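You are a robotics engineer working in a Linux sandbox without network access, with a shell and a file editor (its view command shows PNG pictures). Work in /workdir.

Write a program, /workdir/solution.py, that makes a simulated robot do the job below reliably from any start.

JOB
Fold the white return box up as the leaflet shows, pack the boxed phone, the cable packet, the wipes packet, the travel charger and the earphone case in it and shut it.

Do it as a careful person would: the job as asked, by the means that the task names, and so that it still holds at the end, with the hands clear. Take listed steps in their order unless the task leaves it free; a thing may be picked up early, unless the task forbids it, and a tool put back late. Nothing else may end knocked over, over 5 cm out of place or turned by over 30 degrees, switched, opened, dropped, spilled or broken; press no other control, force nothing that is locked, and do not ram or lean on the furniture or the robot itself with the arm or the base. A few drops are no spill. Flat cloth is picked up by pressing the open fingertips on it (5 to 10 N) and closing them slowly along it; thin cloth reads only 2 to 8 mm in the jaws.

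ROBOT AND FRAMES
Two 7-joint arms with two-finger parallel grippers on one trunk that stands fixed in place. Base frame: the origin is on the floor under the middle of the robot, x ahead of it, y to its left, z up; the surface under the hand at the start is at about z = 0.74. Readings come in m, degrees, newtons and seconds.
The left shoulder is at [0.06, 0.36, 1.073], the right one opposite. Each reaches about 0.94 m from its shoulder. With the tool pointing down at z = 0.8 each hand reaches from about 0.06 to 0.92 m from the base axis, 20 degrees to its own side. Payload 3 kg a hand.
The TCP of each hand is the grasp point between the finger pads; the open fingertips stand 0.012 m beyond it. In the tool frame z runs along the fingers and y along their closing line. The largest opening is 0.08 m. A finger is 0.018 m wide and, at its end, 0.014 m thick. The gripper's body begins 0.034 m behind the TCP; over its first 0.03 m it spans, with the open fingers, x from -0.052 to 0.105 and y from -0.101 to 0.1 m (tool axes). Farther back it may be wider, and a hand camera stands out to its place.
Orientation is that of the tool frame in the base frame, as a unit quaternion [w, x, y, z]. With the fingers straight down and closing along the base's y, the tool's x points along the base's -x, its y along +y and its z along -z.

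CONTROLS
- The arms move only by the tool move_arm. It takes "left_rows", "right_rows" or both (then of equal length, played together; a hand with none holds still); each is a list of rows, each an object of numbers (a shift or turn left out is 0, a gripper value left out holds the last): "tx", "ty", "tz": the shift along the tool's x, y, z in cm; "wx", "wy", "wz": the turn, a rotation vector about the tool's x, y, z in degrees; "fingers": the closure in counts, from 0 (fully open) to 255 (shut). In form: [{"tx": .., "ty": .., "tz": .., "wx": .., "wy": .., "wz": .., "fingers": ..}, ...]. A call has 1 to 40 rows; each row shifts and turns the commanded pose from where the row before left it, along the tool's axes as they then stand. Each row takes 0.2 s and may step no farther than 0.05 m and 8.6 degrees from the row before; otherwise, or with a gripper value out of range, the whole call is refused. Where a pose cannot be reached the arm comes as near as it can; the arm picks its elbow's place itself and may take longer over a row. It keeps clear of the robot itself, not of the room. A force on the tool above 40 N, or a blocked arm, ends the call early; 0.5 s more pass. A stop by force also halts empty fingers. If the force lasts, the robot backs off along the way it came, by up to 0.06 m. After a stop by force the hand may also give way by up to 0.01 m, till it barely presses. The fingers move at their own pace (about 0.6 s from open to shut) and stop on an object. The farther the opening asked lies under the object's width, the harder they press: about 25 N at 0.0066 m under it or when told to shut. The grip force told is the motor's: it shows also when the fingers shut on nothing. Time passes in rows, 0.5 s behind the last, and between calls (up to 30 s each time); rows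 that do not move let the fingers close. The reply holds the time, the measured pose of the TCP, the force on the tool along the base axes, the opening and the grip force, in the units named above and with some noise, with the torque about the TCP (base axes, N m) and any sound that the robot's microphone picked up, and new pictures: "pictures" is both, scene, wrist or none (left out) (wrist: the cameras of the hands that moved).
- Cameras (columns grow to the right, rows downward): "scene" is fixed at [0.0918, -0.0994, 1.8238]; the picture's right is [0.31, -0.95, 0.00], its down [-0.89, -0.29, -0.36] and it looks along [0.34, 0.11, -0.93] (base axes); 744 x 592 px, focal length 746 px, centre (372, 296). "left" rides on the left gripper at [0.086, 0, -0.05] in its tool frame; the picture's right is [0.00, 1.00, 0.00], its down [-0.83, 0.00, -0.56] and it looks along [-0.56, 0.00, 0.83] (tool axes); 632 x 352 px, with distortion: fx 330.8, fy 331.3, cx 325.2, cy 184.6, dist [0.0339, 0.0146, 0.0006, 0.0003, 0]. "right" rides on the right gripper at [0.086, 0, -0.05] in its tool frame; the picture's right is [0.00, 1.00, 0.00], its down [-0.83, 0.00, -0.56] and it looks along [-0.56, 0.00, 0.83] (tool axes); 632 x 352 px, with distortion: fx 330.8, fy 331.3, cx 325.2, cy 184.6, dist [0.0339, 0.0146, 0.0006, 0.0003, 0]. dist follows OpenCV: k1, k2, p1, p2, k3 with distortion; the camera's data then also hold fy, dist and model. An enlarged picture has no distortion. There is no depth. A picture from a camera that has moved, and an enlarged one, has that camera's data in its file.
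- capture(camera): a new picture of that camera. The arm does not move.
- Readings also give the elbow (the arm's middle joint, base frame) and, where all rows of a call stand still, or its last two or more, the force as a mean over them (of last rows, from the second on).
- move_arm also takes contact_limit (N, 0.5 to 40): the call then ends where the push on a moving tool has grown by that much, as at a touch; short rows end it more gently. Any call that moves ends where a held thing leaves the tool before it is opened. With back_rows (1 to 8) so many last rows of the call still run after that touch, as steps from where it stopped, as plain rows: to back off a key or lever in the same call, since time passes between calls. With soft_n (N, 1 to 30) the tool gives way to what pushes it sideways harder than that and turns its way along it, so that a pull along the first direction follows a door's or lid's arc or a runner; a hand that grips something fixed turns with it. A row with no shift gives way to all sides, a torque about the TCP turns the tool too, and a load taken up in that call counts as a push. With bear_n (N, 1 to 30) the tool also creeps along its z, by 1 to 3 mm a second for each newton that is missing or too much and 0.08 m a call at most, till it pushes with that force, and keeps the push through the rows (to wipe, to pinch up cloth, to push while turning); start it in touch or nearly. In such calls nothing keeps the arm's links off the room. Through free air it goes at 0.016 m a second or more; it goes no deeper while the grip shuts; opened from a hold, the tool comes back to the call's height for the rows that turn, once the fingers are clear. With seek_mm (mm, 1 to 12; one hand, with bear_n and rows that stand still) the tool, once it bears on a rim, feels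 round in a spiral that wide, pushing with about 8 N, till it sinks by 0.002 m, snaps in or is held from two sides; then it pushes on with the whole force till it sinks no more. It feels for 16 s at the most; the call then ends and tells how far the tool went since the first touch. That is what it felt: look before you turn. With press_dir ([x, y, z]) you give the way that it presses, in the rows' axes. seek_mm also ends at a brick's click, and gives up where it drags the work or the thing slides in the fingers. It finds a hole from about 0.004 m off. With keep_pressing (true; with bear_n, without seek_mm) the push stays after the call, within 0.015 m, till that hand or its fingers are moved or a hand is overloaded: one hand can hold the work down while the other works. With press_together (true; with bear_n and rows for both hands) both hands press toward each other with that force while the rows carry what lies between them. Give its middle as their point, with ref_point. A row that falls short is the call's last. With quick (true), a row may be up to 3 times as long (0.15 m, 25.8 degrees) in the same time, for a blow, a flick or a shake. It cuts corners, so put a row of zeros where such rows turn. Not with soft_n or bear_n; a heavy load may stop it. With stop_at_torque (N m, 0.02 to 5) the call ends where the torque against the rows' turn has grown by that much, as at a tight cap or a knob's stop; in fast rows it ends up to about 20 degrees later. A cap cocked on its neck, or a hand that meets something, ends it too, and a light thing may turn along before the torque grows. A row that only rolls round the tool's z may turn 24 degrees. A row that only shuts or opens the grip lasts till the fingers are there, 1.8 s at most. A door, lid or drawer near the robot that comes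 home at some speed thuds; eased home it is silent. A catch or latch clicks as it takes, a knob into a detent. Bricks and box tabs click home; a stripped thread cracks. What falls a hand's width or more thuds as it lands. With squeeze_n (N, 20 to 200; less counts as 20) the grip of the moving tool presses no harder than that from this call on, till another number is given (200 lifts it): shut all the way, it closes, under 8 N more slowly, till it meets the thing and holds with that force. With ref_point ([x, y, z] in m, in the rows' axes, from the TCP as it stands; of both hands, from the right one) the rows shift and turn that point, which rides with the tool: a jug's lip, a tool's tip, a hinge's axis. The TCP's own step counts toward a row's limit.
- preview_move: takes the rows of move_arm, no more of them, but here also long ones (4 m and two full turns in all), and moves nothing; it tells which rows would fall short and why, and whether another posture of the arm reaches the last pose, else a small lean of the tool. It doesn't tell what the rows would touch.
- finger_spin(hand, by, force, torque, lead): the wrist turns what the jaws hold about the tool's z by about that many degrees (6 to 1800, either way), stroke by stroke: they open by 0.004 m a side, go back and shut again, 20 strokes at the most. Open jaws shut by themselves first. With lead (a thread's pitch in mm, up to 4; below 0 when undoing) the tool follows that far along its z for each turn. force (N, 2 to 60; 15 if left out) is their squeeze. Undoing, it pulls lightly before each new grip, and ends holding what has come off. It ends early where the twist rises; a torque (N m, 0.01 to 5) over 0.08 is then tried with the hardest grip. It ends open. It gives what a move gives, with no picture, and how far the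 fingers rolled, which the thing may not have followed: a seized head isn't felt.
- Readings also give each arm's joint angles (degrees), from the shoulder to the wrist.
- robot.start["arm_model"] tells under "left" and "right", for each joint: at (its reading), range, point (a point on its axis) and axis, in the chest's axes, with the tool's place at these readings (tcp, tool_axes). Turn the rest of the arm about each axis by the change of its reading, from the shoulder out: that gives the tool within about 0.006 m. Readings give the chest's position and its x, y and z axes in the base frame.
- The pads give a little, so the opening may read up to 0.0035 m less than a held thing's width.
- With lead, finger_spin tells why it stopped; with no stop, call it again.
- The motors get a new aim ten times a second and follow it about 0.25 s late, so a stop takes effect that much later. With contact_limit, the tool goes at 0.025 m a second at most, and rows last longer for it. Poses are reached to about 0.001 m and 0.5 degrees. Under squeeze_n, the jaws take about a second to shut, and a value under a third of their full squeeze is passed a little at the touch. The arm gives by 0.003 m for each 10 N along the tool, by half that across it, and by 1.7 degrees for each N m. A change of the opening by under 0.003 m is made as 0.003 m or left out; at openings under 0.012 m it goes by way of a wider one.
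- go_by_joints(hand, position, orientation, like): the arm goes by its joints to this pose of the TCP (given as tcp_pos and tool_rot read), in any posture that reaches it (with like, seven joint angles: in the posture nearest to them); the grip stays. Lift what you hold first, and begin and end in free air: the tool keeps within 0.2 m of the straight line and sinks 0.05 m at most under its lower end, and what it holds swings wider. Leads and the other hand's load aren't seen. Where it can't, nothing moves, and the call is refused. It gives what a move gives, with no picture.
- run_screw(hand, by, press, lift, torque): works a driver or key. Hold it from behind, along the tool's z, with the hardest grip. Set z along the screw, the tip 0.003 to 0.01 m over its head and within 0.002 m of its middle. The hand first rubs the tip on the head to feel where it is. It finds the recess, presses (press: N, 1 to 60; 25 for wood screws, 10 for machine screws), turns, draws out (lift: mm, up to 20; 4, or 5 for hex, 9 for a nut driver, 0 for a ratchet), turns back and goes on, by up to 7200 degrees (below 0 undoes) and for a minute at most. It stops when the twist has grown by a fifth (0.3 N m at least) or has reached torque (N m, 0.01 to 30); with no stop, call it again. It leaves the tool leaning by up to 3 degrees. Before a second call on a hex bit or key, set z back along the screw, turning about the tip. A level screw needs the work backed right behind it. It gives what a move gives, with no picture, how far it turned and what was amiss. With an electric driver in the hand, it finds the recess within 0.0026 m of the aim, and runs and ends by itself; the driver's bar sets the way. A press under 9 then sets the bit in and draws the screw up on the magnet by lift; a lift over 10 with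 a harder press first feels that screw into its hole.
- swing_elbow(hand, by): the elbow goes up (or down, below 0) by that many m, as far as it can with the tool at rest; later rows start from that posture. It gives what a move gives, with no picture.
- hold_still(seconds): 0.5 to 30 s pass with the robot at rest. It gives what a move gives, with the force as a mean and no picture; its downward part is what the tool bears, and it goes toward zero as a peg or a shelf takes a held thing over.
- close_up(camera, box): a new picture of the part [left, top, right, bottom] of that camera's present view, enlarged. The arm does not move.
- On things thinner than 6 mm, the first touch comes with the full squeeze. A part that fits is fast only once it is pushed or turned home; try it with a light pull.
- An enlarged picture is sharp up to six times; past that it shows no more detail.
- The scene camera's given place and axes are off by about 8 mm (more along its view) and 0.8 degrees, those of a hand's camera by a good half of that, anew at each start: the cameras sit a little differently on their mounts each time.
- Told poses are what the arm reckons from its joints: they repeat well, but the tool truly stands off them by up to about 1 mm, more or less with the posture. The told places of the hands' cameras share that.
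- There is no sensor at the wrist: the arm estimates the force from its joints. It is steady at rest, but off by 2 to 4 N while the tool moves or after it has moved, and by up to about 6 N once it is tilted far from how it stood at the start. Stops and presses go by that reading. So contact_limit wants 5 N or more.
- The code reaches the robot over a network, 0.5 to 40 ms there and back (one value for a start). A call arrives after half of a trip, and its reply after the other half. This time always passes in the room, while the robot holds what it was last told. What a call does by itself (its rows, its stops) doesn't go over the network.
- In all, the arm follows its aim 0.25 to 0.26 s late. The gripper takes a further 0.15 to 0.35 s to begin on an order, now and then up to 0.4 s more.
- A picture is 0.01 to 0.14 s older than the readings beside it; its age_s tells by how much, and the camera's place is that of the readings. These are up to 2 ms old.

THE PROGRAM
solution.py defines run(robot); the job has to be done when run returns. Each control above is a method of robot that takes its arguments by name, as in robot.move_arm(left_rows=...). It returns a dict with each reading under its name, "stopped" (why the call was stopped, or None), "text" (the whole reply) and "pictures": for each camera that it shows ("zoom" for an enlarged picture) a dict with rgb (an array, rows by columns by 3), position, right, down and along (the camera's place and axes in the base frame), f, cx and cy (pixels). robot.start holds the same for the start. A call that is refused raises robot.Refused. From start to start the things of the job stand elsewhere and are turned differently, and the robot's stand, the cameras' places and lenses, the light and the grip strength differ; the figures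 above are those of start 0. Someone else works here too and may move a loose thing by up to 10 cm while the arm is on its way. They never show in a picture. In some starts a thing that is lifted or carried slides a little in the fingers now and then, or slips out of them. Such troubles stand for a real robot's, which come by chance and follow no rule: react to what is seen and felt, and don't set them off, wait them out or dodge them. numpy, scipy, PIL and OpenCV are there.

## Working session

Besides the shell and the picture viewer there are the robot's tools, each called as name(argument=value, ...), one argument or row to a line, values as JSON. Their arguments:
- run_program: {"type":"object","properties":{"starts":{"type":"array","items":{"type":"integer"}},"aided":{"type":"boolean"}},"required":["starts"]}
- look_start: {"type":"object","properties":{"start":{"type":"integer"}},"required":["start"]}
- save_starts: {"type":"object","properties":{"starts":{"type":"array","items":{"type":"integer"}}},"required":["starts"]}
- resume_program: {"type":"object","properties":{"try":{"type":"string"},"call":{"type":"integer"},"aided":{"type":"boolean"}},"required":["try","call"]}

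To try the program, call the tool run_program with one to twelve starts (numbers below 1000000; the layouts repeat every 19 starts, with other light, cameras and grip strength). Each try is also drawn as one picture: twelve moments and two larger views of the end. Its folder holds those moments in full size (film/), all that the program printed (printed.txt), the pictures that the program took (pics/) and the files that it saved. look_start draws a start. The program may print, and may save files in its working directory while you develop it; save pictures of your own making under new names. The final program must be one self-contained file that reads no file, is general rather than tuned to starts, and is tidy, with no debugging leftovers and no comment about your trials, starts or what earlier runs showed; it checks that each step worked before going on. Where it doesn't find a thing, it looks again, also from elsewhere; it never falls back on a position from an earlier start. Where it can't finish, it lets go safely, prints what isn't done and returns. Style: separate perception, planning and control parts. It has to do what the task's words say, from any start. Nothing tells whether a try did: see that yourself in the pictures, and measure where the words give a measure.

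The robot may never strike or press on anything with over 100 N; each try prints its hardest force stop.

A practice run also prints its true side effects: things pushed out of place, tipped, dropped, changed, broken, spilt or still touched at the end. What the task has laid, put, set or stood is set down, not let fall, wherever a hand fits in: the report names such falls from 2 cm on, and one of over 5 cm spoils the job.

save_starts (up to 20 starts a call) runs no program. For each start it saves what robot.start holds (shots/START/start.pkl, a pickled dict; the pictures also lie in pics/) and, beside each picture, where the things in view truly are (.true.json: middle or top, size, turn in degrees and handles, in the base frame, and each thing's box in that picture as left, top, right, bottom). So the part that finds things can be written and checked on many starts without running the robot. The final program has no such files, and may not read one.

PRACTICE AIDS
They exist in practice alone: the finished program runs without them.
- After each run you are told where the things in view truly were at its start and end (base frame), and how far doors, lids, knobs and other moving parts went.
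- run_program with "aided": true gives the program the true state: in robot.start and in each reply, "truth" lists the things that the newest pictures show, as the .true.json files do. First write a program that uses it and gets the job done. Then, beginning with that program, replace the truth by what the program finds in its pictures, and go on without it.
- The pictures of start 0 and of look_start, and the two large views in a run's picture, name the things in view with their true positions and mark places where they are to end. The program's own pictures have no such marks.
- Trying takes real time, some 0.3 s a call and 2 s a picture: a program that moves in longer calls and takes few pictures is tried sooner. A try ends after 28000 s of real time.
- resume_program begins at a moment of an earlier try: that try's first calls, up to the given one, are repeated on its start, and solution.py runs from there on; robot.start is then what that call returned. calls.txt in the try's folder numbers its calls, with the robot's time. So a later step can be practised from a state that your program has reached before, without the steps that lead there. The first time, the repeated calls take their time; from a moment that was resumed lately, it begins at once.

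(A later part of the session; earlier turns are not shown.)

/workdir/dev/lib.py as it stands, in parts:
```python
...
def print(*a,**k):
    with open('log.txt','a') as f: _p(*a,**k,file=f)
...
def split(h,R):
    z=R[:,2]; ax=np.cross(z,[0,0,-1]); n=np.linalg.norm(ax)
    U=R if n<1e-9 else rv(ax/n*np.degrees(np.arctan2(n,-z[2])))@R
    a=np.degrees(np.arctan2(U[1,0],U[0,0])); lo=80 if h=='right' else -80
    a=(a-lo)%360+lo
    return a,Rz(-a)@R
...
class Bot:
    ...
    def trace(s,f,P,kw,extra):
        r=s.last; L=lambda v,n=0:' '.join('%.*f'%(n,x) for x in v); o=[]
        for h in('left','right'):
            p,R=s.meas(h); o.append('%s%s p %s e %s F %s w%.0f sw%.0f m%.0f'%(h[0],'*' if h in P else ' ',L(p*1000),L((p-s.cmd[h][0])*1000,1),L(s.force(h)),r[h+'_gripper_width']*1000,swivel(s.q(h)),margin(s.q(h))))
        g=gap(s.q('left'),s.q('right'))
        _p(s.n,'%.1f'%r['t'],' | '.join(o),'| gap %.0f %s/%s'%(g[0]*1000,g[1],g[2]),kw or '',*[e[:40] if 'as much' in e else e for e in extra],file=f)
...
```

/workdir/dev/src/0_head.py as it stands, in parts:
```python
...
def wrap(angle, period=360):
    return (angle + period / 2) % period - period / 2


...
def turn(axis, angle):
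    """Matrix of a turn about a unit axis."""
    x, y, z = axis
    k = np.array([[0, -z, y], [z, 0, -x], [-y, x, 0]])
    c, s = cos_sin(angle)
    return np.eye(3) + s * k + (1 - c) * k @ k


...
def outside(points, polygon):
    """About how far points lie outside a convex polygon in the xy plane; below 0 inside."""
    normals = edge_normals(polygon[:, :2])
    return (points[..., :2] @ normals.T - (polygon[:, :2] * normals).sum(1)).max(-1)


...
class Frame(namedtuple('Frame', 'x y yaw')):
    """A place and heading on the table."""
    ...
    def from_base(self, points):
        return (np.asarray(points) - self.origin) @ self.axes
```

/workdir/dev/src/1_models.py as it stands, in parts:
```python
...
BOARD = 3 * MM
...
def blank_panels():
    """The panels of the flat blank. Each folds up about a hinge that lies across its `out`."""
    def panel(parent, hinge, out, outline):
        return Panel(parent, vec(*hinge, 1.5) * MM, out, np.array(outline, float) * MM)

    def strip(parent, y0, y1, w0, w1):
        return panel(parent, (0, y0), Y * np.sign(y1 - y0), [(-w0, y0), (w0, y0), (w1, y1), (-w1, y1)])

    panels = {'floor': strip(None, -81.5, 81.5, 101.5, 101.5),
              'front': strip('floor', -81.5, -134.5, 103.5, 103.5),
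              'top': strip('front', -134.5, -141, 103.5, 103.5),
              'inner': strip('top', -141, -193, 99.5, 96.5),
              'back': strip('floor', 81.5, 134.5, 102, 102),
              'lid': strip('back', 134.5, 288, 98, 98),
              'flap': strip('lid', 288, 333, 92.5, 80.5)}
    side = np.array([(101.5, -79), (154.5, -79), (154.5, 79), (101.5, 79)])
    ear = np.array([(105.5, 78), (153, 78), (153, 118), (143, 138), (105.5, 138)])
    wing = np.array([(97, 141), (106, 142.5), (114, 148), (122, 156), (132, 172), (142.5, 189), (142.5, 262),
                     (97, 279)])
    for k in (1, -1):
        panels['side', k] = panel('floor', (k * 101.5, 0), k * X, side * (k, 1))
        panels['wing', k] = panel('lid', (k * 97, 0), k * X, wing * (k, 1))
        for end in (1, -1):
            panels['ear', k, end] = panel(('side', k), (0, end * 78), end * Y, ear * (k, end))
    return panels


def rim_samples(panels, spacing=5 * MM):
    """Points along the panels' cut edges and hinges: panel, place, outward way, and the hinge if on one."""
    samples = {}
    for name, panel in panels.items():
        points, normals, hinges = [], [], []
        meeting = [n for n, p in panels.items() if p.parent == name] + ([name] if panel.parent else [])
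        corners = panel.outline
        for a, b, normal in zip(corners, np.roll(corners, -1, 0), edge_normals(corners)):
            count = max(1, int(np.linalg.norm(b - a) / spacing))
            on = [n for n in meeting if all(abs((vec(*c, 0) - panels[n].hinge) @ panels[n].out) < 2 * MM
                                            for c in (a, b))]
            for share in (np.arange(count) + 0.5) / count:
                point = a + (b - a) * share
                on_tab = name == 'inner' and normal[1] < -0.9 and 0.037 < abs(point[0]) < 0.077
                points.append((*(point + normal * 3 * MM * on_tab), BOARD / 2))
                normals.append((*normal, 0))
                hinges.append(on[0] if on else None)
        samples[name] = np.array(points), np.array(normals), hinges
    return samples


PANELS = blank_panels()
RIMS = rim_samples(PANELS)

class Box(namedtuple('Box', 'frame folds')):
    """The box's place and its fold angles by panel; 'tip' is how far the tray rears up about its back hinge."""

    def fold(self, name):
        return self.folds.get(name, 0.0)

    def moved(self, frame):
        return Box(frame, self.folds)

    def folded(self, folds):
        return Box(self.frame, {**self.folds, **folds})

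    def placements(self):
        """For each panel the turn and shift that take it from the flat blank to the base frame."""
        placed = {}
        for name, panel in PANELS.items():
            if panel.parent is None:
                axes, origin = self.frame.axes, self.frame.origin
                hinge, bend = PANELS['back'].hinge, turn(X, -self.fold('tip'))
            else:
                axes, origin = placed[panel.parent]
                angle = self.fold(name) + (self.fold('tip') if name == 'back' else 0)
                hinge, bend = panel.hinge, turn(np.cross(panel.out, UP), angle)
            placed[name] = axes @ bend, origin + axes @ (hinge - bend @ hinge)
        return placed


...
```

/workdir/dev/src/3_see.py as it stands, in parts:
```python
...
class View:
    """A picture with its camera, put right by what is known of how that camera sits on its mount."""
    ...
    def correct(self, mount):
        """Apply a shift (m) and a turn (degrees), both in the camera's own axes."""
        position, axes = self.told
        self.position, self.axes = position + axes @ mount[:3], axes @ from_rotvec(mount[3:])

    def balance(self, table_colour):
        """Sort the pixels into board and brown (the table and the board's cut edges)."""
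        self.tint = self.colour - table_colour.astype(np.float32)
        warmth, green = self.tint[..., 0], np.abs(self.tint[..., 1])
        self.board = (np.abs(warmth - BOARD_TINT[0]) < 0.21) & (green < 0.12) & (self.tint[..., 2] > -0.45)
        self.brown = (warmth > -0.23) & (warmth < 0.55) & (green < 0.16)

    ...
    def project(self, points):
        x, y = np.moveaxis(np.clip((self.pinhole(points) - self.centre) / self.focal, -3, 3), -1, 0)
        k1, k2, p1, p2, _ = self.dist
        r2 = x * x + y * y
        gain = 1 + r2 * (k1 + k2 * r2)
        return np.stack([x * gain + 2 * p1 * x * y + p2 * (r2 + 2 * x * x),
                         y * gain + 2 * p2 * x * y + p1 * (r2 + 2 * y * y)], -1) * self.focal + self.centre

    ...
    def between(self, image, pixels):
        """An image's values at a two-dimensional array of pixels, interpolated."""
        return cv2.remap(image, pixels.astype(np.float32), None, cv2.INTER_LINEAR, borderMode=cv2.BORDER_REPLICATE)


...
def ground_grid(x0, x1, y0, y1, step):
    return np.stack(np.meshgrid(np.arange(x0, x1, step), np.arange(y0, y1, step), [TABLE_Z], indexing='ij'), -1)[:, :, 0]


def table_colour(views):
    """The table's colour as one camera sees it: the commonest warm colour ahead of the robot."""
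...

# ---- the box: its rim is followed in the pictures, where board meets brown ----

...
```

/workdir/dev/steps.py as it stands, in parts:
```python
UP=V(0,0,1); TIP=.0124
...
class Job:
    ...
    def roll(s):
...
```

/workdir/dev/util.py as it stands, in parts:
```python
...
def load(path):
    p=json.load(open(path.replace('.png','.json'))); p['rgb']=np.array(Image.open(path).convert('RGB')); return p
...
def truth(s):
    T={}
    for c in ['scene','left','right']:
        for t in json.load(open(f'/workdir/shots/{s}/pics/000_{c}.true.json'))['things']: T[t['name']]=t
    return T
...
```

View /workdir/pics/s.png

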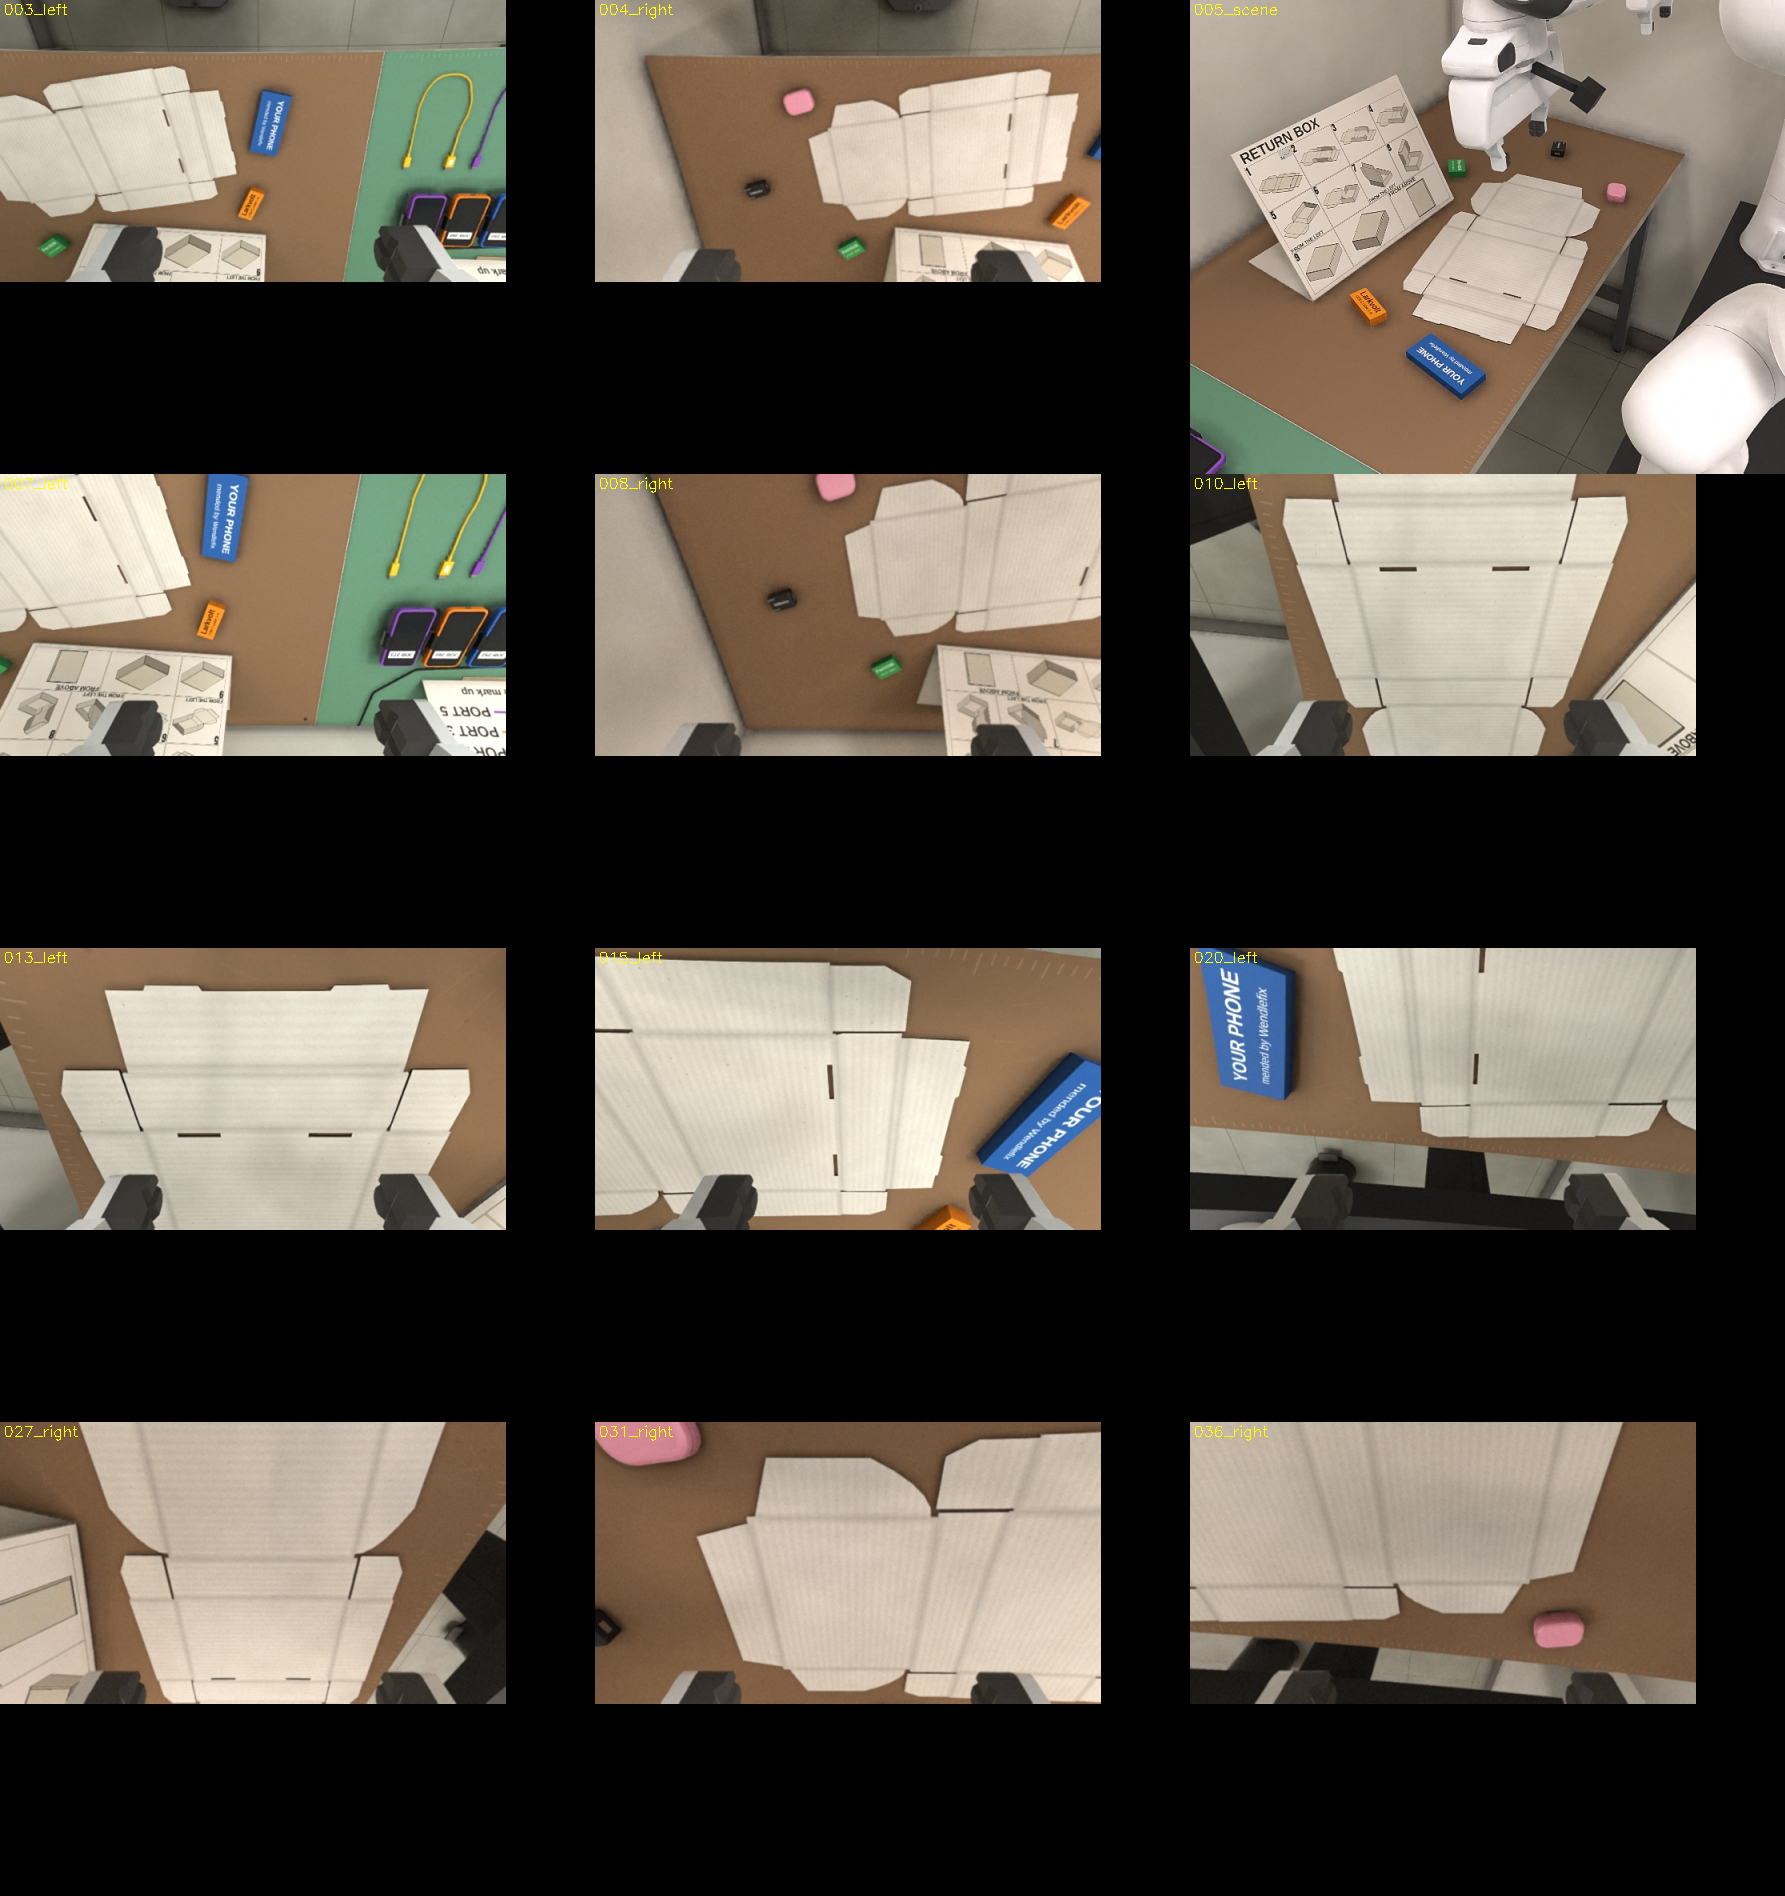

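View /workdir/pics/top.png

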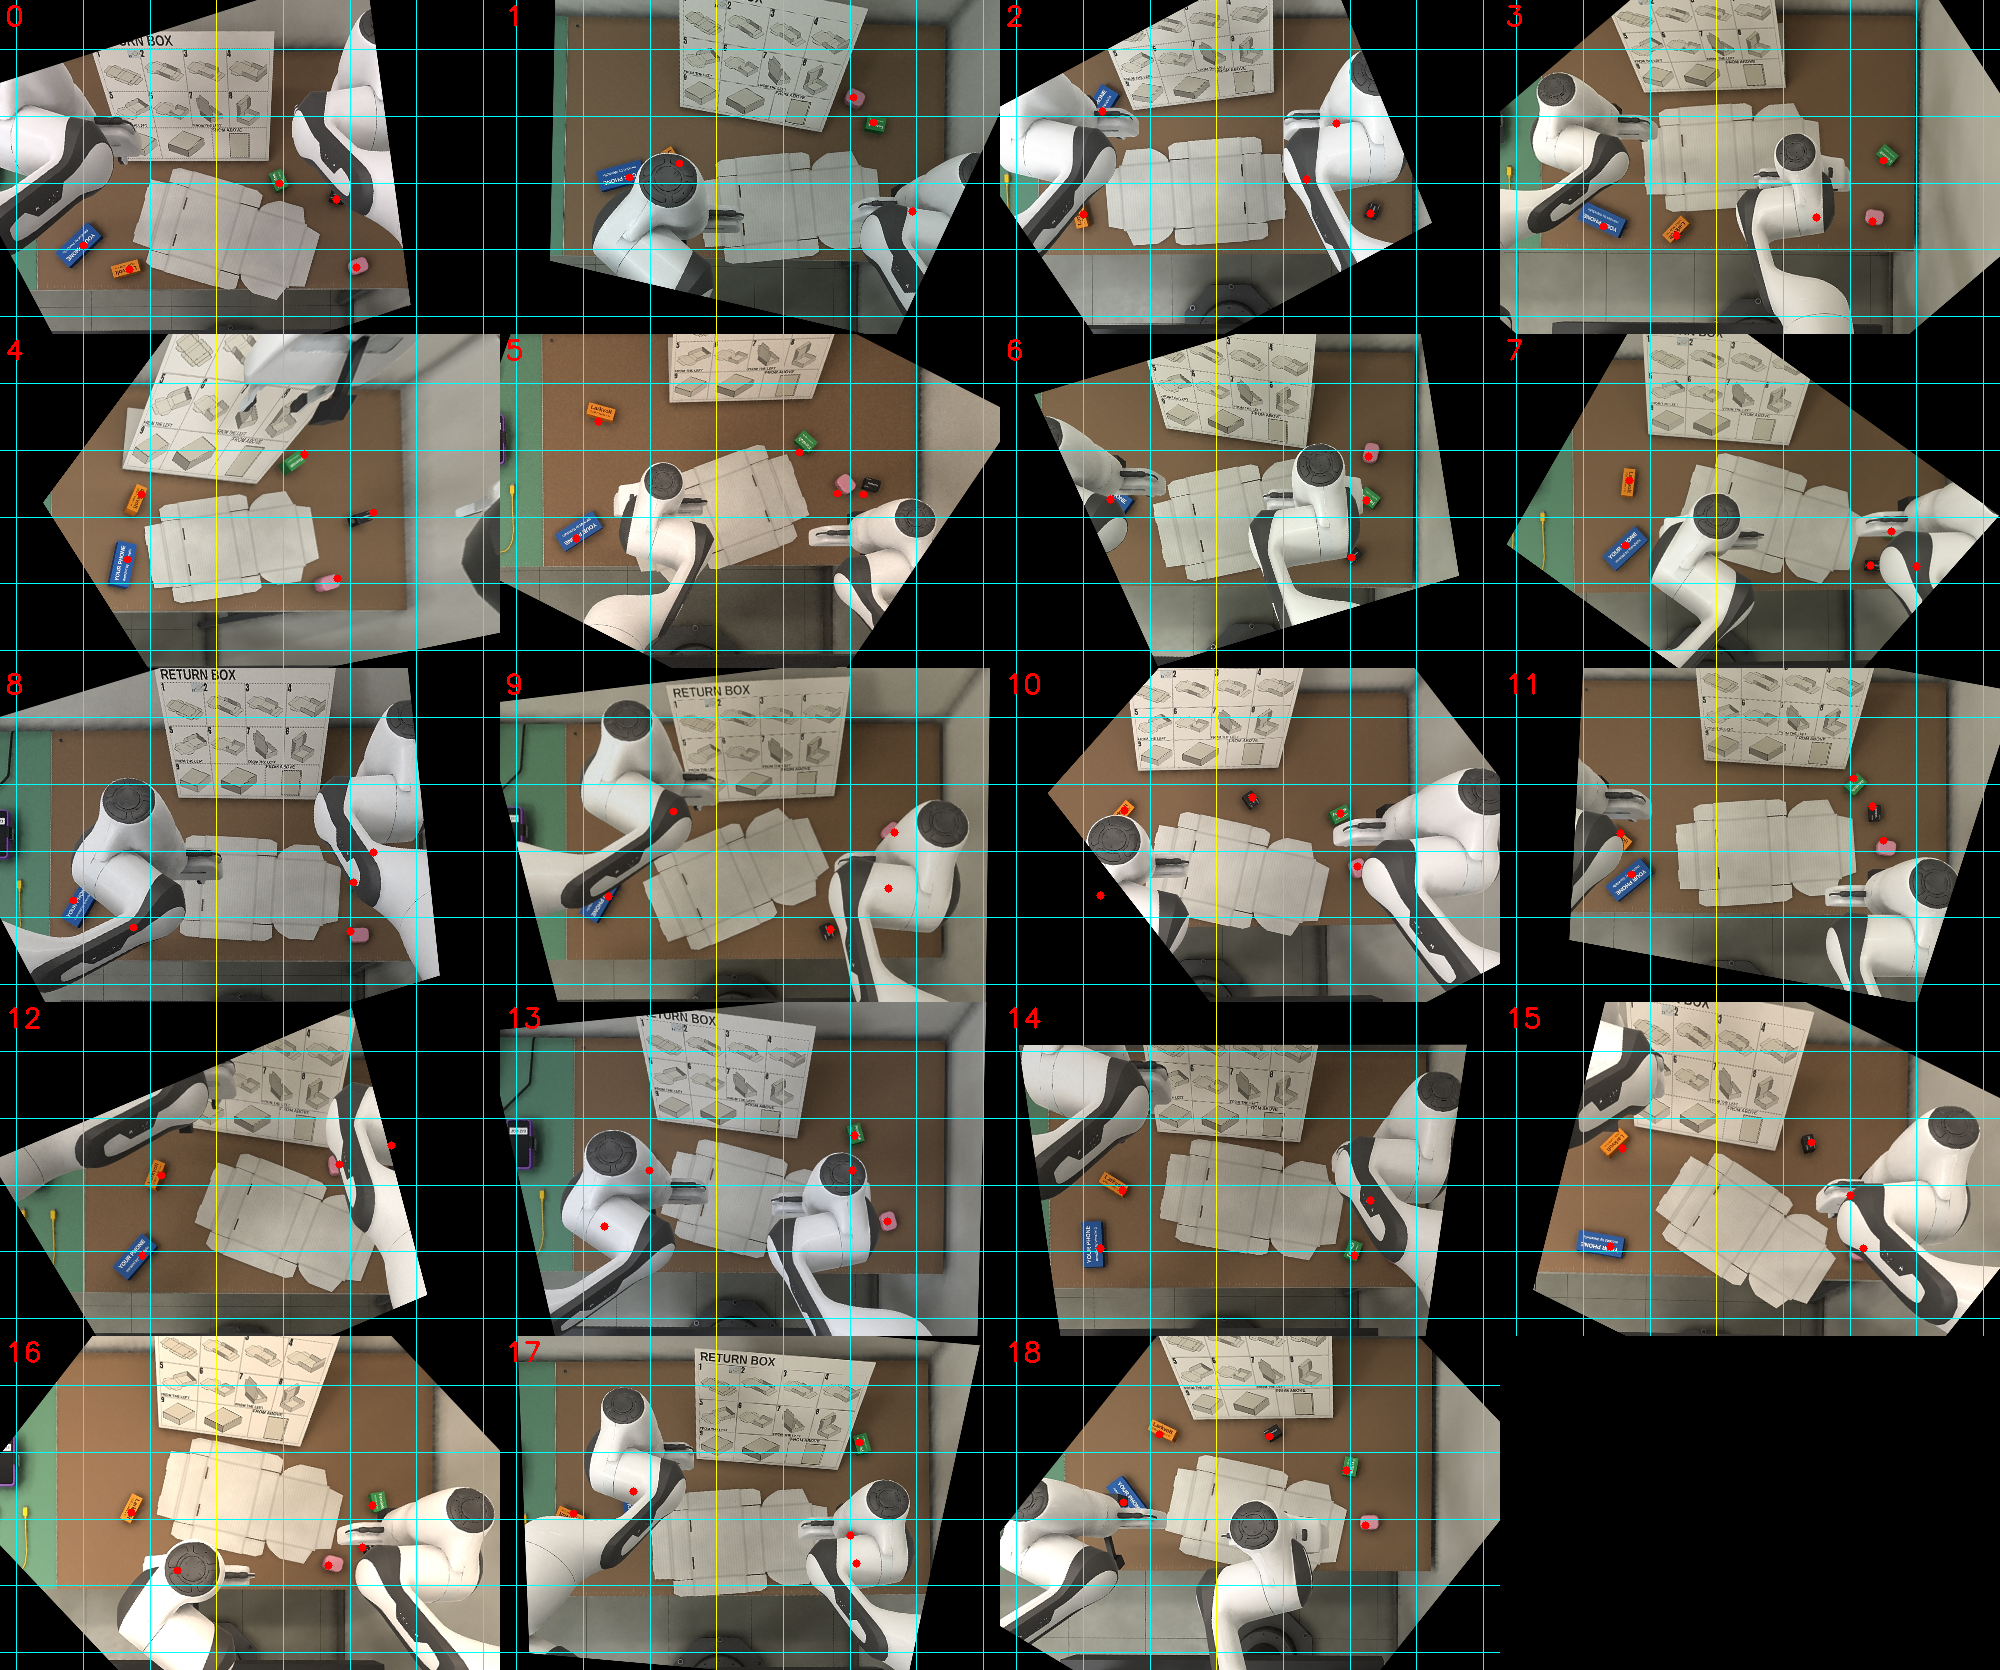

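```bash
cd /workdir
python3 - <<'E'
import re
s=open('dev/src/3_see.py').read()
s=s[:s.index("# ---- the box: its rim")]
s+='''def best_frame(views, on, off, xs, ys, yaws):
    """Of a grid of frames, the one that best puts the points `on` on board and the points `off` on brown."""
    step, low = 0.004, vec(0.1, -0.9)
    grid = ground_grid(low[0], 1.3, low[1], 0.8, step)
    points, signs = np.concatenate([on, off]), np.repeat([1 / len(on), -1 / len(off)], [len(on), len(off)])
    scores = np.zeros((len(yaws), len(xs), len(ys)))
    for view in views:
        pixels = view.project(grid)
        evidence = view.at((view.board * 1.0 - view.brown) * view.usable, pixels).astype(np.float32)
        evidence = cv2.GaussianBlur(evidence, (0, 0), 1)
        foot, height = view.position[:2], view.position[2] - TABLE_Z
        for i, yaw in enumerate(yaws):
            for point, sign in zip(points @ turn(UP, yaw).T, signs):
                cells = [(foot[a] + (values + point[a] - foot[a]) * height / (height - point[2]) - low[a]) / step
                         for a, values in enumerate((xs, ys))]
                rows, columns = (np.clip(np.rint(c).astype(int), 0, n - 1) for c, n in zip(cells, evidence.shape))
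                scores[i] += sign * evidence[rows][:, columns]
    i, j, k = np.unravel_index(scores.argmax(), scores.shape)
    return Frame(xs[j], ys[k], yaws[i]), scores.max()


# ---- the box: its rim is followed in the pictures, where board meets brown ----

Rim = namedtuple('Rim', 'panel flat place outward along on_table')
Trace = namedtuple('Trace', 'view panel flat pixel normal offset')


def panel_depths(placed, origin, targets):
    """For rays from a point through targets: how far beyond its target each meets each panel (inf: not at all)."""
    rays = targets - origin
    lengths = np.linalg.norm(rays, axis=1)
    depths = np.full((len(targets), len(PANELS)), np.inf)
    for i, (name, (axes, shift)) in enumerate(placed.items()):
        start, ways = (origin - shift) @ axes, rays @ axes
        share = (BOARD / 2 - start[2]) / np.where(np.abs(ways[:, 2]) < 1e-9, 1e-9, ways[:, 2])
        hit = (outside(start + ways * share[:, None], PANELS[name].outline) < 0.3 * MM) & (share > 0)
        depths[hit, i] = ((share - 1) * lengths)[hit]
    return depths


def visible_rim(eye, box, panels=PANELS):
    """The points of the box's rim that should show board on one side and brown on the other, seen from `eye`."""
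    placed = box.placements()
    parts = []
    for i, name in enumerate(PANELS):
        axes, shift = placed[name]
        points, normals, hinges = RIMS[name]
        sight = (eye - shift) @ axes - points
        sight /= np.linalg.norm(sight, axis=1)[:, None]
        flat = points + UP * np.sign(sight[:, 2:]) * BOARD / 2
        cut = np.array([h is None for h in hinges])
        bent = np.array([h is not None and abs(box.fold(h)) > 30 for h in hinges])
        keep = (np.abs(sight[:, 2]) > 0.2) & (cut | bent) & (name in panels)
        shows_cut = cut & ((sight * normals).sum(1) > 0.4)
        parts.append([a[keep] for a in (np.full(len(flat), i), flat, flat @ axes.T + shift, normals @ axes.T,
                                        np.cross(UP, normals) @ axes.T, shows_cut)])
    panel, flat, place, outward, along, shows_cut = (np.concatenate(a) for a in zip(*parts))
    rows = np.arange(len(panel))
    inner, outer = (panel_depths(placed, eye, place + outward * d) for d in (-2.5 * MM, 4 * MM))
    inner[rows, panel] = outer[rows, panel] = np.inf
    on_table = np.isinf(outer).all(1)
    keep = (inner.min(1) > 0) & (on_table | (shows_cut & (outer.min(1) > 3 * MM)))
    return Rim(*(a[keep] for a in (panel, flat, place, outward, along, on_table)))


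def trace_rim(view, box, reach, panels=PANELS):
    """Look for the rim within `reach` of where it should be; `offset` is how far out it lies (nan: not found)."""
    rim = visible_rim(view.position, box, panels)
    pixel = view.project(rim.place)
    seen = view.at(view.usable, pixel) > 0
    rim, pixel = Rim(*(a[seen] for a in rim)), pixel[seen]
    if not seen.any():
        return Trace(view, rim.panel, rim.flat, pixel, pixel, np.zeros(0))
    along, outward = (view.project(rim.place + way * MM) - pixel for way in (rim.along, rim.outward))
    normal = along[:, ::-1] * (1, -1) / np.linalg.norm(along, axis=1)[:, None]
    normal *= np.sign((normal * outward).sum(1))[:, None]
    scale = view.focal[0] / ((rim.place - view.position) @ view.axes[:, 2])
    half = int(np.clip(reach * scale.max(), 2, 40)) + 6
    steps = np.arange(-half, half + 1)
    line = pixel[:, None] + normal[:, None] * steps[:, None]
    board, brown, usable = (view.at(image, line) > 0 for image in (view.board, view.brown, view.usable))

    def shifted(a, by):
        return np.roll(a, -by, 1)

    change = ~shifted(brown, -1) & brown & shifted(board, -3) & shifted(board, -4) & shifted(usable, -4)
    change &= shifted(usable, 2) & (shifted(brown, 1) | ~rim.on_table[:, None])
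    change &= (np.abs(steps) <= half - 5) & (np.abs(steps - 0.5) <= reach * scale[:, None] + 1.5)
    at = np.where(change, np.abs(steps - 0.5), 1e9).argmin(1).clip(5, 2 * half - 5)
    colours = view.between(view.rgb, line)[np.arange(len(at))[:, None], at[:, None] + np.arange(-4, 2)]
    contrast = colours[:, 0] - colours[:, -1]
    share = ((colours - colours[:, -1:]) * contrast[:, None]).sum(2) / ((contrast ** 2).sum(1)[:, None] + 1)
    found = np.where(change.any(1), steps[at] - 4.5 + share.clip(0, 1).sum(1), np.nan)
    return Trace(view, rim.panel, rim.flat, pixel + normal * found[:, None], normal, found / scale)


def rim_errors(trace, placed):
    """How far, in pixels, the model's rim lies from the one that was found."""
    found = ~np.isnan(trace.offset)
    axes, shifts = (np.array(a)[trace.panel[found]] for a in zip(*placed.values()))
    pixel = trace.view.project(np.einsum('nij,nj->ni', axes, trace.flat[found]) + shifts)
    return ((pixel - trace.pixel[found]) * trace.normal[found]).sum(1)


def fit_box(views, box, reaches, folds=(), panels=PANELS, mounts=None):
    """Refine the box's frame and the named folds; with `mounts`, also how the cameras sit (changed in place)."""
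    cameras = list(mounts or ())
    spread = np.concatenate([[0.02, 0.02, 5], [6] * len(folds), [0.005, 0.005, 0.005, 0.6, 0.6, 0.6] * len(cameras)])
    start = np.concatenate([box.frame, [box.fold(name) for name in folds], np.zeros(6 * len(cameras))])
    now = np.concatenate([np.zeros(3 + len(folds))] + [mounts[camera] for camera in cameras]) / spread

    def apply(change):
        values = start + change * spread
        for camera, mount in zip(cameras, values[3 + len(folds):].reshape(-1, 6)):
            mounts[camera] = mount
            for view in views:
                if view.camera == camera:
                    view.correct(mount)
        return Box(Frame(*values[:3]), {**box.folds, **dict(zip(folds, values[3:]))})

    for reach in reaches:
        traces = [trace_rim(view, apply(now), reach, panels) for view in views]
        soft = max(0.6, reach / (3 * MM))

        def errors(change):
            placed = apply(change).placements()
            error = np.concatenate([rim_errors(trace, placed) for trace in traces])
            return np.concatenate([np.sign(error) * soft * np.sqrt(np.log1p((error / soft) ** 2)), change])

        now = least_squares(errors, now, max_nfev=12, xtol=1e-4, ftol=1e-4).x
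    return apply(now)


def support(views, box, panels=PANELS, reach=1.5 * MM):
    """How many rim points the pictures bear out, and how many they should show."""
    offsets = np.concatenate([trace_rim(view, box, reach, panels).offset for view in views])
    return int((np.abs(offsets) <= reach).sum()), len(offsets)


def scan_fold(views, box, name, low, high):
    """The box with that fold at the angle which the pictures bear out best."""
    def score(angle):
        found, due = support(views, box.folded({name: angle}), family(name), 2.5 * MM)
        return found - 0.3 * (due - found)
    step = 2 if name in ('back', 'lid', 'front') else 4
    return box.folded({name: max(np.arange(low, high + 1, step), key=score)})


def search_box(views, box, xs, ys, yaws):
    """The box at the frame, of a grid, that fits the pictures best."""
    rim = visible_rim(np.mean([view.position for view in views], 0), box)
    picked = np.flatnonzero(rim.on_table)[::3]
    on, off = (box.frame.from_base(rim.place[picked] + rim.outward[picked] * d) for d in (-8 * MM, 8 * MM))
    return box.moved(best_frame(views, on, off, xs, ys, yaws)[0])
'''
open('dev/src/3_see.py','w').write(s)
m=open('dev/src/1_models.py').read()
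m=m.replace('''class Box(namedtuple''','''def family(*names):
    """These panels and all that hang on them."""
    found = set(names)
    for name, panel in PANELS.items():
        if panel.parent in found:
            found.add(name)
    return found


class Box(namedtuple''')
open('dev/src/1_models.py','w').write(m)
E
cat > dev/S.py <<'E'
import glob,sys,json,os
sys.path.insert(0,'/workdir/dev')
import util
exec(compile(''.join(open(f).read() for f in sorted(glob.glob('/workdir/dev/src/*.py'))),'SRC','exec'))
np.set_printoptions(precision=3,suppress=True,linewidth=200)
def draw(view,box,reach=3*MM,scale=1):
    im=cv2.resize(view.rgb.astype(np.uint8),None,fx=scale,fy=scale,interpolation=cv2.INTER_CUBIC)
    u=cv2.resize(view.usable,None,fx=scale,fy=scale,interpolation=cv2.INTER_NEAREST); im[u==0]//=2
    t=trace_rim(view,box,reach); pl=box.placements(); A,S=(np.array(a)[t.panel] for a in zip(*pl.values()))
    for p,o in zip(view.project(np.einsum('nij,nj->ni',A,t.flat)+S),t.offset):
        cv2.circle(im,tuple(np.rint((p+.5)*scale-.5).astype(int)),1,(255,0,0) if np.isnan(o) else (0,200,0) if abs(o)<1.2*MM else (0,0,255),-1)
    return im
E
cat > dev/t_cal.py <<'E'
from S import *
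import time
for d in sorted(glob.glob('/workdir/runs/049_*')):
    T=json.load(open(d+'/truth.json')); B=np.array(T['B']); tf=Frame(*T['c'][:2],np.degrees(np.arctan2(B[1,0],B[0,0])))
    fs=[f for f in sorted(glob.glob(d+'/pics/*.png')) if 'scene' not in f and 2<int(os.path.basename(f)[:3])<41]
    V=[View(util.load(f),f.split('_')[-1][:-4],.08) for f in fs]
    for h in HANDS:
        c=table_colour([v for v in V[:4] if v.camera==h])
        for v in V:
            if v.camera==h: v.balance(c)
    t=time.time()
    box=search_box(V[:4],Box(Frame(.55,0,0),{}),np.arange(.35,.85,.008),np.arange(-.35,.3,.008),np.arange(0,360,3.)); t1=time.time()-t
    print(d[-8:],'true',np.array(tf),'coarse',np.array(box.frame),'%.1fs'%t1)
    M={h:np.zeros(6) for h in HANDS}
    box=fit_box(V,box,[12*MM,5*MM,2*MM,1.5*MM],mounts=M)
    print('  err mm',(np.array(box.frame[:2])-tf[:2])*1000,'%.2f'%wrap(box.frame.yaw-tf.yaw),{h:np.round(m*[1000,1000,1000,1,1,1],2) for h,m in M.items()},support(V,box),'%.1fs'%(time.time()-t))
    e=np.concatenate([rim_errors(trace_rim(v,box,2*MM),box.placements()) for v in V]); print('  px mean %.2f sd %.2f'%(e.mean(),e.std()))
    import pickle; pickle.dump([(t.panel,t.flat,t.offset) for t in [trace_rim(v,box,3*MM) for v in V[4:]]],open('/tmp/off_%s.pkl'%d.split('start')[1],'wb'))
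E
cd dev; python3 t_cal.py
```

```text
_start16 true [  0.658  -0.026 167.247] coarse [  0.662  -0.03  168.   ] 4.0s
  err mm [-1.02  -0.641] 0.08 {'left': array([-1.73, -4.71,  0.83,  0.64, -0.4 , -0.36]), 'right': array([ 3.88,  1.  ,  0.16,  0.2 ,  0.17, -0.46])} (2276, 2567) 5.0s
  px mean 0.09 sd 0.69
_start23 true [   0.526   -0.009 -171.397] coarse [  0.526  -0.006 189.   ] 3.9s
  err mm [ 0.805 -0.254] -0.50 {'left': array([-3.39,  2.64,  2.06, -0.49, -0.  ,  0.63]), 'right': array([-0.05, -1.19,  8.4 ,  0.3 , -0.39,  0.27])} (2159, 2418) 5.2s
  px mean -0.04 sd 0.73
9_start5 true [ 0.607 -0.047 20.094] coarse [ 0.606 -0.046 21.   ] 3.9s
  err mm [ 0.016 -0.049] -0.32 {'left': array([-2.37,  0.49,  0.09, -0.16, -0.11, -0.18]), 'right': array([ 2.14,  3.66,  1.86,  0.51, -0.28,  0.41])} (1856, 2558) 5.0s
  px mean -0.01 sd 0.61
_start67 true [  0.554   0.002 166.671] coarse [  0.558   0.002 168.   ] 4.0s
  err mm [-0.127 -1.31 ] -0.01 {'left': array([-0.73,  6.83, -2.74,  0.2 , -0.15,  0.59]), 'right': array([ 5.8 , -4.63,  0.86, -0.19,  0.03, -0.1 ])} (1809, 2503) 5.4s
  px mean 0.15 sd 0.85
```

```bash
cd /workdir/dev; cat > t_off.py <<'E'
from S import *
import pickle,collections
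D=collections.defaultdict(list)
for f in glob.glob('/tmp/off_*.pkl'):
    for panel,flat,off in pickle.load(open(f,'rb')):
        for p,x,o in zip(panel,flat,off):
            n=list(PANELS)[p]; n=n if isinstance(n,str) else (n[0],)+n[2:]
            D[str(n),round(abs(x[0])*1000,1),round(x[1]*1000,1)].append(o)
P=collections.defaultdict(list)
for (n,x,y),v in D.items(): P[n].append((x,y,np.nanmedian(v)*1000 if np.isfinite(v).sum()>3 else np.nan))
for n,v in P.items():
    print(n,' '.join('(%.0f,%.0f)%.1f'%a for a in v[::1 if n in("('wing',)",) else 2]))
E
python3 t_off.py
```

```text
inner (99,-144)-0.6 (99,-154)-0.5 (98,-164)-0.4 (98,-175)-0.4 (97,-185)-0.4 (94,-193)-0.5 (84,-193)-0.5 (74,-196)-3.2 (64,-196)-0.5 (53,-196)-0.5 (43,-196)-0.5 (33,-193)-0.5 (23,-193)-0.5 (13,-193)-0.5 (2,-193)-0.5
('side',) (154,-76)0.1 (154,-66)0.1 (154,-56)0.2 (154,-46)0.2 (154,-36)0.2 (154,-26)0.2 (154,-15)0.1 (154,-5)0.2 (154,5)0.2 (154,15)0.2 (154,26)0.2 (154,36)0.2 (154,46)0.2 (154,56)0.2 (154,66)0.2 (154,76)0.1
('wing',) (102,142)0.2 (110,145)0.1 (116,150)0.3 (120,154)-0.1 (124,159)0.3 (127,164)0.5 (130,169)0.8 (134,175)0.8 (137,180)0.3 (141,186)-0.1 (142,192)-0.1 (142,197)-0.0 (142,202)-0.0 (142,207)-0.0 (142,212)-0.1 (142,218)-0.1 (142,223)-0.1 (142,228)-0.0 (142,233)-0.1 (142,238)-0.1 (142,244)-0.1 (142,249)-0.1 (142,254)-0.0 (142,259)-0.1 (140,263)1.3 (135,265)1.4 (130,267)1.6 (125,269)1.7 (120,270)1.8 (115,272)1.9 (110,274)1.9 (105,276)1.9 (100,278)2.1
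('ear', 1) (153,80)-0.2 (135,138)-0.2 (124,138)0.0 (114,138)0.1 (106,136)0.6 (153,90)-0.0 (153,100)-0.0 (153,110)0.0 (152,120)-0.2 (147,130)-0.1 (106,130)nan (106,120)nan (106,110)nan (106,100)nan (106,90)nan (106,80)nan
('ear', -1) (153,-80)-0.3 (153,-90)-0.3 (153,-100)-0.1 (153,-110)-0.1 (152,-120)-0.1 (147,-130)-0.1 (140,-138)0.2 (130,-138)0.2 (119,-138)0.2 (108,-138)0.2 (106,-100)nan (106,-90)nan (106,-110)nan
top (104,-138)-4.1
flap (92,290)-0.2 (89,300)-0.1 (86,310)-0.1 (84,320)0.0 (81,330)-0.1 (73,333)-1.3 (63,333)-1.3 (53,333)-0.5 (43,333)-0.6 (33,333)-0.5 (23,333)-0.6 (13,333)-0.5 (2,333)-0.6
```

```bash
cd /workdir/dev; python3 - <<'E'
m=open('src/1_models.py').read()
m=m.replace("strip('front', -134.5, -141, 103.5, 103.5)","strip('front', -134.5, -141, 99.5, 99.5)").replace("strip('top', -141, -193, 99.5, 96.5)","strip('top', -141, -192.5, 99, 96)").replace("288, 333, 92.5, 80.5","288, 332.5, 92.5, 80.5")
m=m.replace("""(122, 156), (132, 172), (142.5, 189), (142.5, 262),
                     (97, 279)])""","""(122, 155.5), (132, 170.5), (142.5, 189),
                     (142.5, 263.5), (97, 281)])""").replace("0.037 < abs(point[0]) < 0.077","0.039 < abs(point[0]) < 0.073")
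open('src/1_models.py','w').write(m)
E
sed -i 's/^    import pickle.*/&\n    if d.endswith("67"): util.sheet([draw(v,box,scale=1) for v in V[4:7]+V[10:13]],3,"\/workdir\/pics\/s.png")/' t_cal.py
python3 t_cal.py; python3 t_off.py | cut -c1-700
```

```text
_start16 true [  0.658  -0.026 167.247] coarse [  0.662  -0.03  168.   ] 4.3s
  err mm [-0.914 -0.42 ] 0.13 {'left': array([-1.74, -4.89,  0.8 ,  0.63, -0.4 , -0.37]), 'right': array([ 3.54,  1.24,  0.28,  0.21,  0.2 , -0.5 ])} (2413, 2616) 5.4s
  px mean 0.03 sd 0.47
_start23 true [   0.526   -0.009 -171.397] coarse [  0.526  -0.006 189.   ] 4.1s
  err mm [ 0.497 -0.55 ] -0.43 {'left': array([-3.57,  3.84,  2.29, -0.34, -0.02,  0.58]), 'right': array([ 0.52, -1.34,  8.42,  0.28, -0.45,  0.21])} (2240, 2461) 5.5s
  px mean 0.01 sd 0.69
9_start5 true [ 0.607 -0.047 20.094] coarse [ 0.606 -0.046 21.   ] 4.2s
  err mm [-0.123 -0.213] -0.27 {'left': array([-3.27,  1.07, -0.08, -0.08, -0.05, -0.2 ]), 'right': array([ 2.12,  3.37,  1.89,  0.48, -0.25,  0.37])} (1915, 2607) 5.4s
  px mean -0.07 sd 0.52
_start67 true [  0.554   0.002 166.671] coarse [  0.558   0.002 168.   ] 4.4s
  err mm [-0.021 -1.015] 0.06 {'left': array([-0.62,  6.76, -2.77,  0.22, -0.16,  0.54]), 'right': array([ 5.29, -4.76,  0.77, -0.22,  0.06, -0.11])} (1906, 2557) 5.7s
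  px mean 0.04 sd 0.60
top (100,-138)-0.6
inner (99,-144)-0.1 (98,-154)-0.0 (98,-164)0.0 (97,-174)-0.0 (96,-185)0.0 (94,-192)-0.1 (83,-192)-0.2 (73,-192)0.7 (63,-196)-0.2 (53,-196)-0.1 (43,-196)-0.1 (33,-192)-0.2 (23,-192)-0.1 (13,-192)-0.2 (2,-192)-0.1
('side',) (154,-76)0.0 (154,-66)0.1 (154,-56)0.1 (154,-46)0.2 (154,-36)0.2 (154,-26)0.2 (154,-15)0.1 (154,-5)0.1 (154,5)0.1 (154,15)0.1 (154,26)0.2 (154,36)0.2 (154,46)0.2 (154,56)0.2 (154,66)0.2 (154,76)0.1
('wing',) (102,142)0.3 (110,145)0.1 (116,150)0.2 (120,154)-0.3 (124,158)0.1 (127,163)0.2 (130,168)0.3 (133,173)0.3 (136,177)0.1 (139,182)-0.0 (141,187)-0.3 (142,192)-0.0 (142,197)-0.0 (142,202)-0.0 (142,208)-0.0 (142,213)-0.1 (142,218)-0.1 (142,224)-0.0 (142,229)-0.0 (142,234)-0.1 (142,240)-0.1 (142,245)-0.1 (142,250)-0.1 (142,256)-0.1 (142,261)-0.1 (140,264)-0.4 (135,266)-0.4 (130,268)-0.3 (125,270)-0.2 (120,272)-0.1 (115,274)-0.0 (110,276)0.1 (105,278)0.1 (100,280)0.2
('ear', 1) (153,80)-0.3 (135,138)-0.2 (124,138)-0.1 (114,138)-0.0 (106,136)0.7 (153,90)-0.1 (153,100)-0.0 (153,110)-0.0 (152,120)-0.2 (147,130)-0.2 (106,130)nan (106,120)nan (106,110)nan (106,100)nan (106,90)nan (106,80)nan
('ear', -1) (153,-80)-0.4 (153,-90)-0.3 (153,-100)-0.2 (153,-110)-0.2 (152,-120)-0.2 (147,-130)-0.1 (140,-138)0.1 (130,-138)0.0 (119,-138)0.1 (108,-138)0.1 (106,-80)0.7 (106,-96)nan (106,-86)nan (106,-106)nan
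flap (92,290)-0.2 (89,300)-0.1 (86,310)-0.0 (84,320)0.0 (81,330)0.0 (73,332)-0.6 (63,332)-0.6 (53,332)-0.1 (43,332)-0.1 (33,332)-0.1 (23,332)-0.2 (13,332)-0.1 (2,332)-0.2
```

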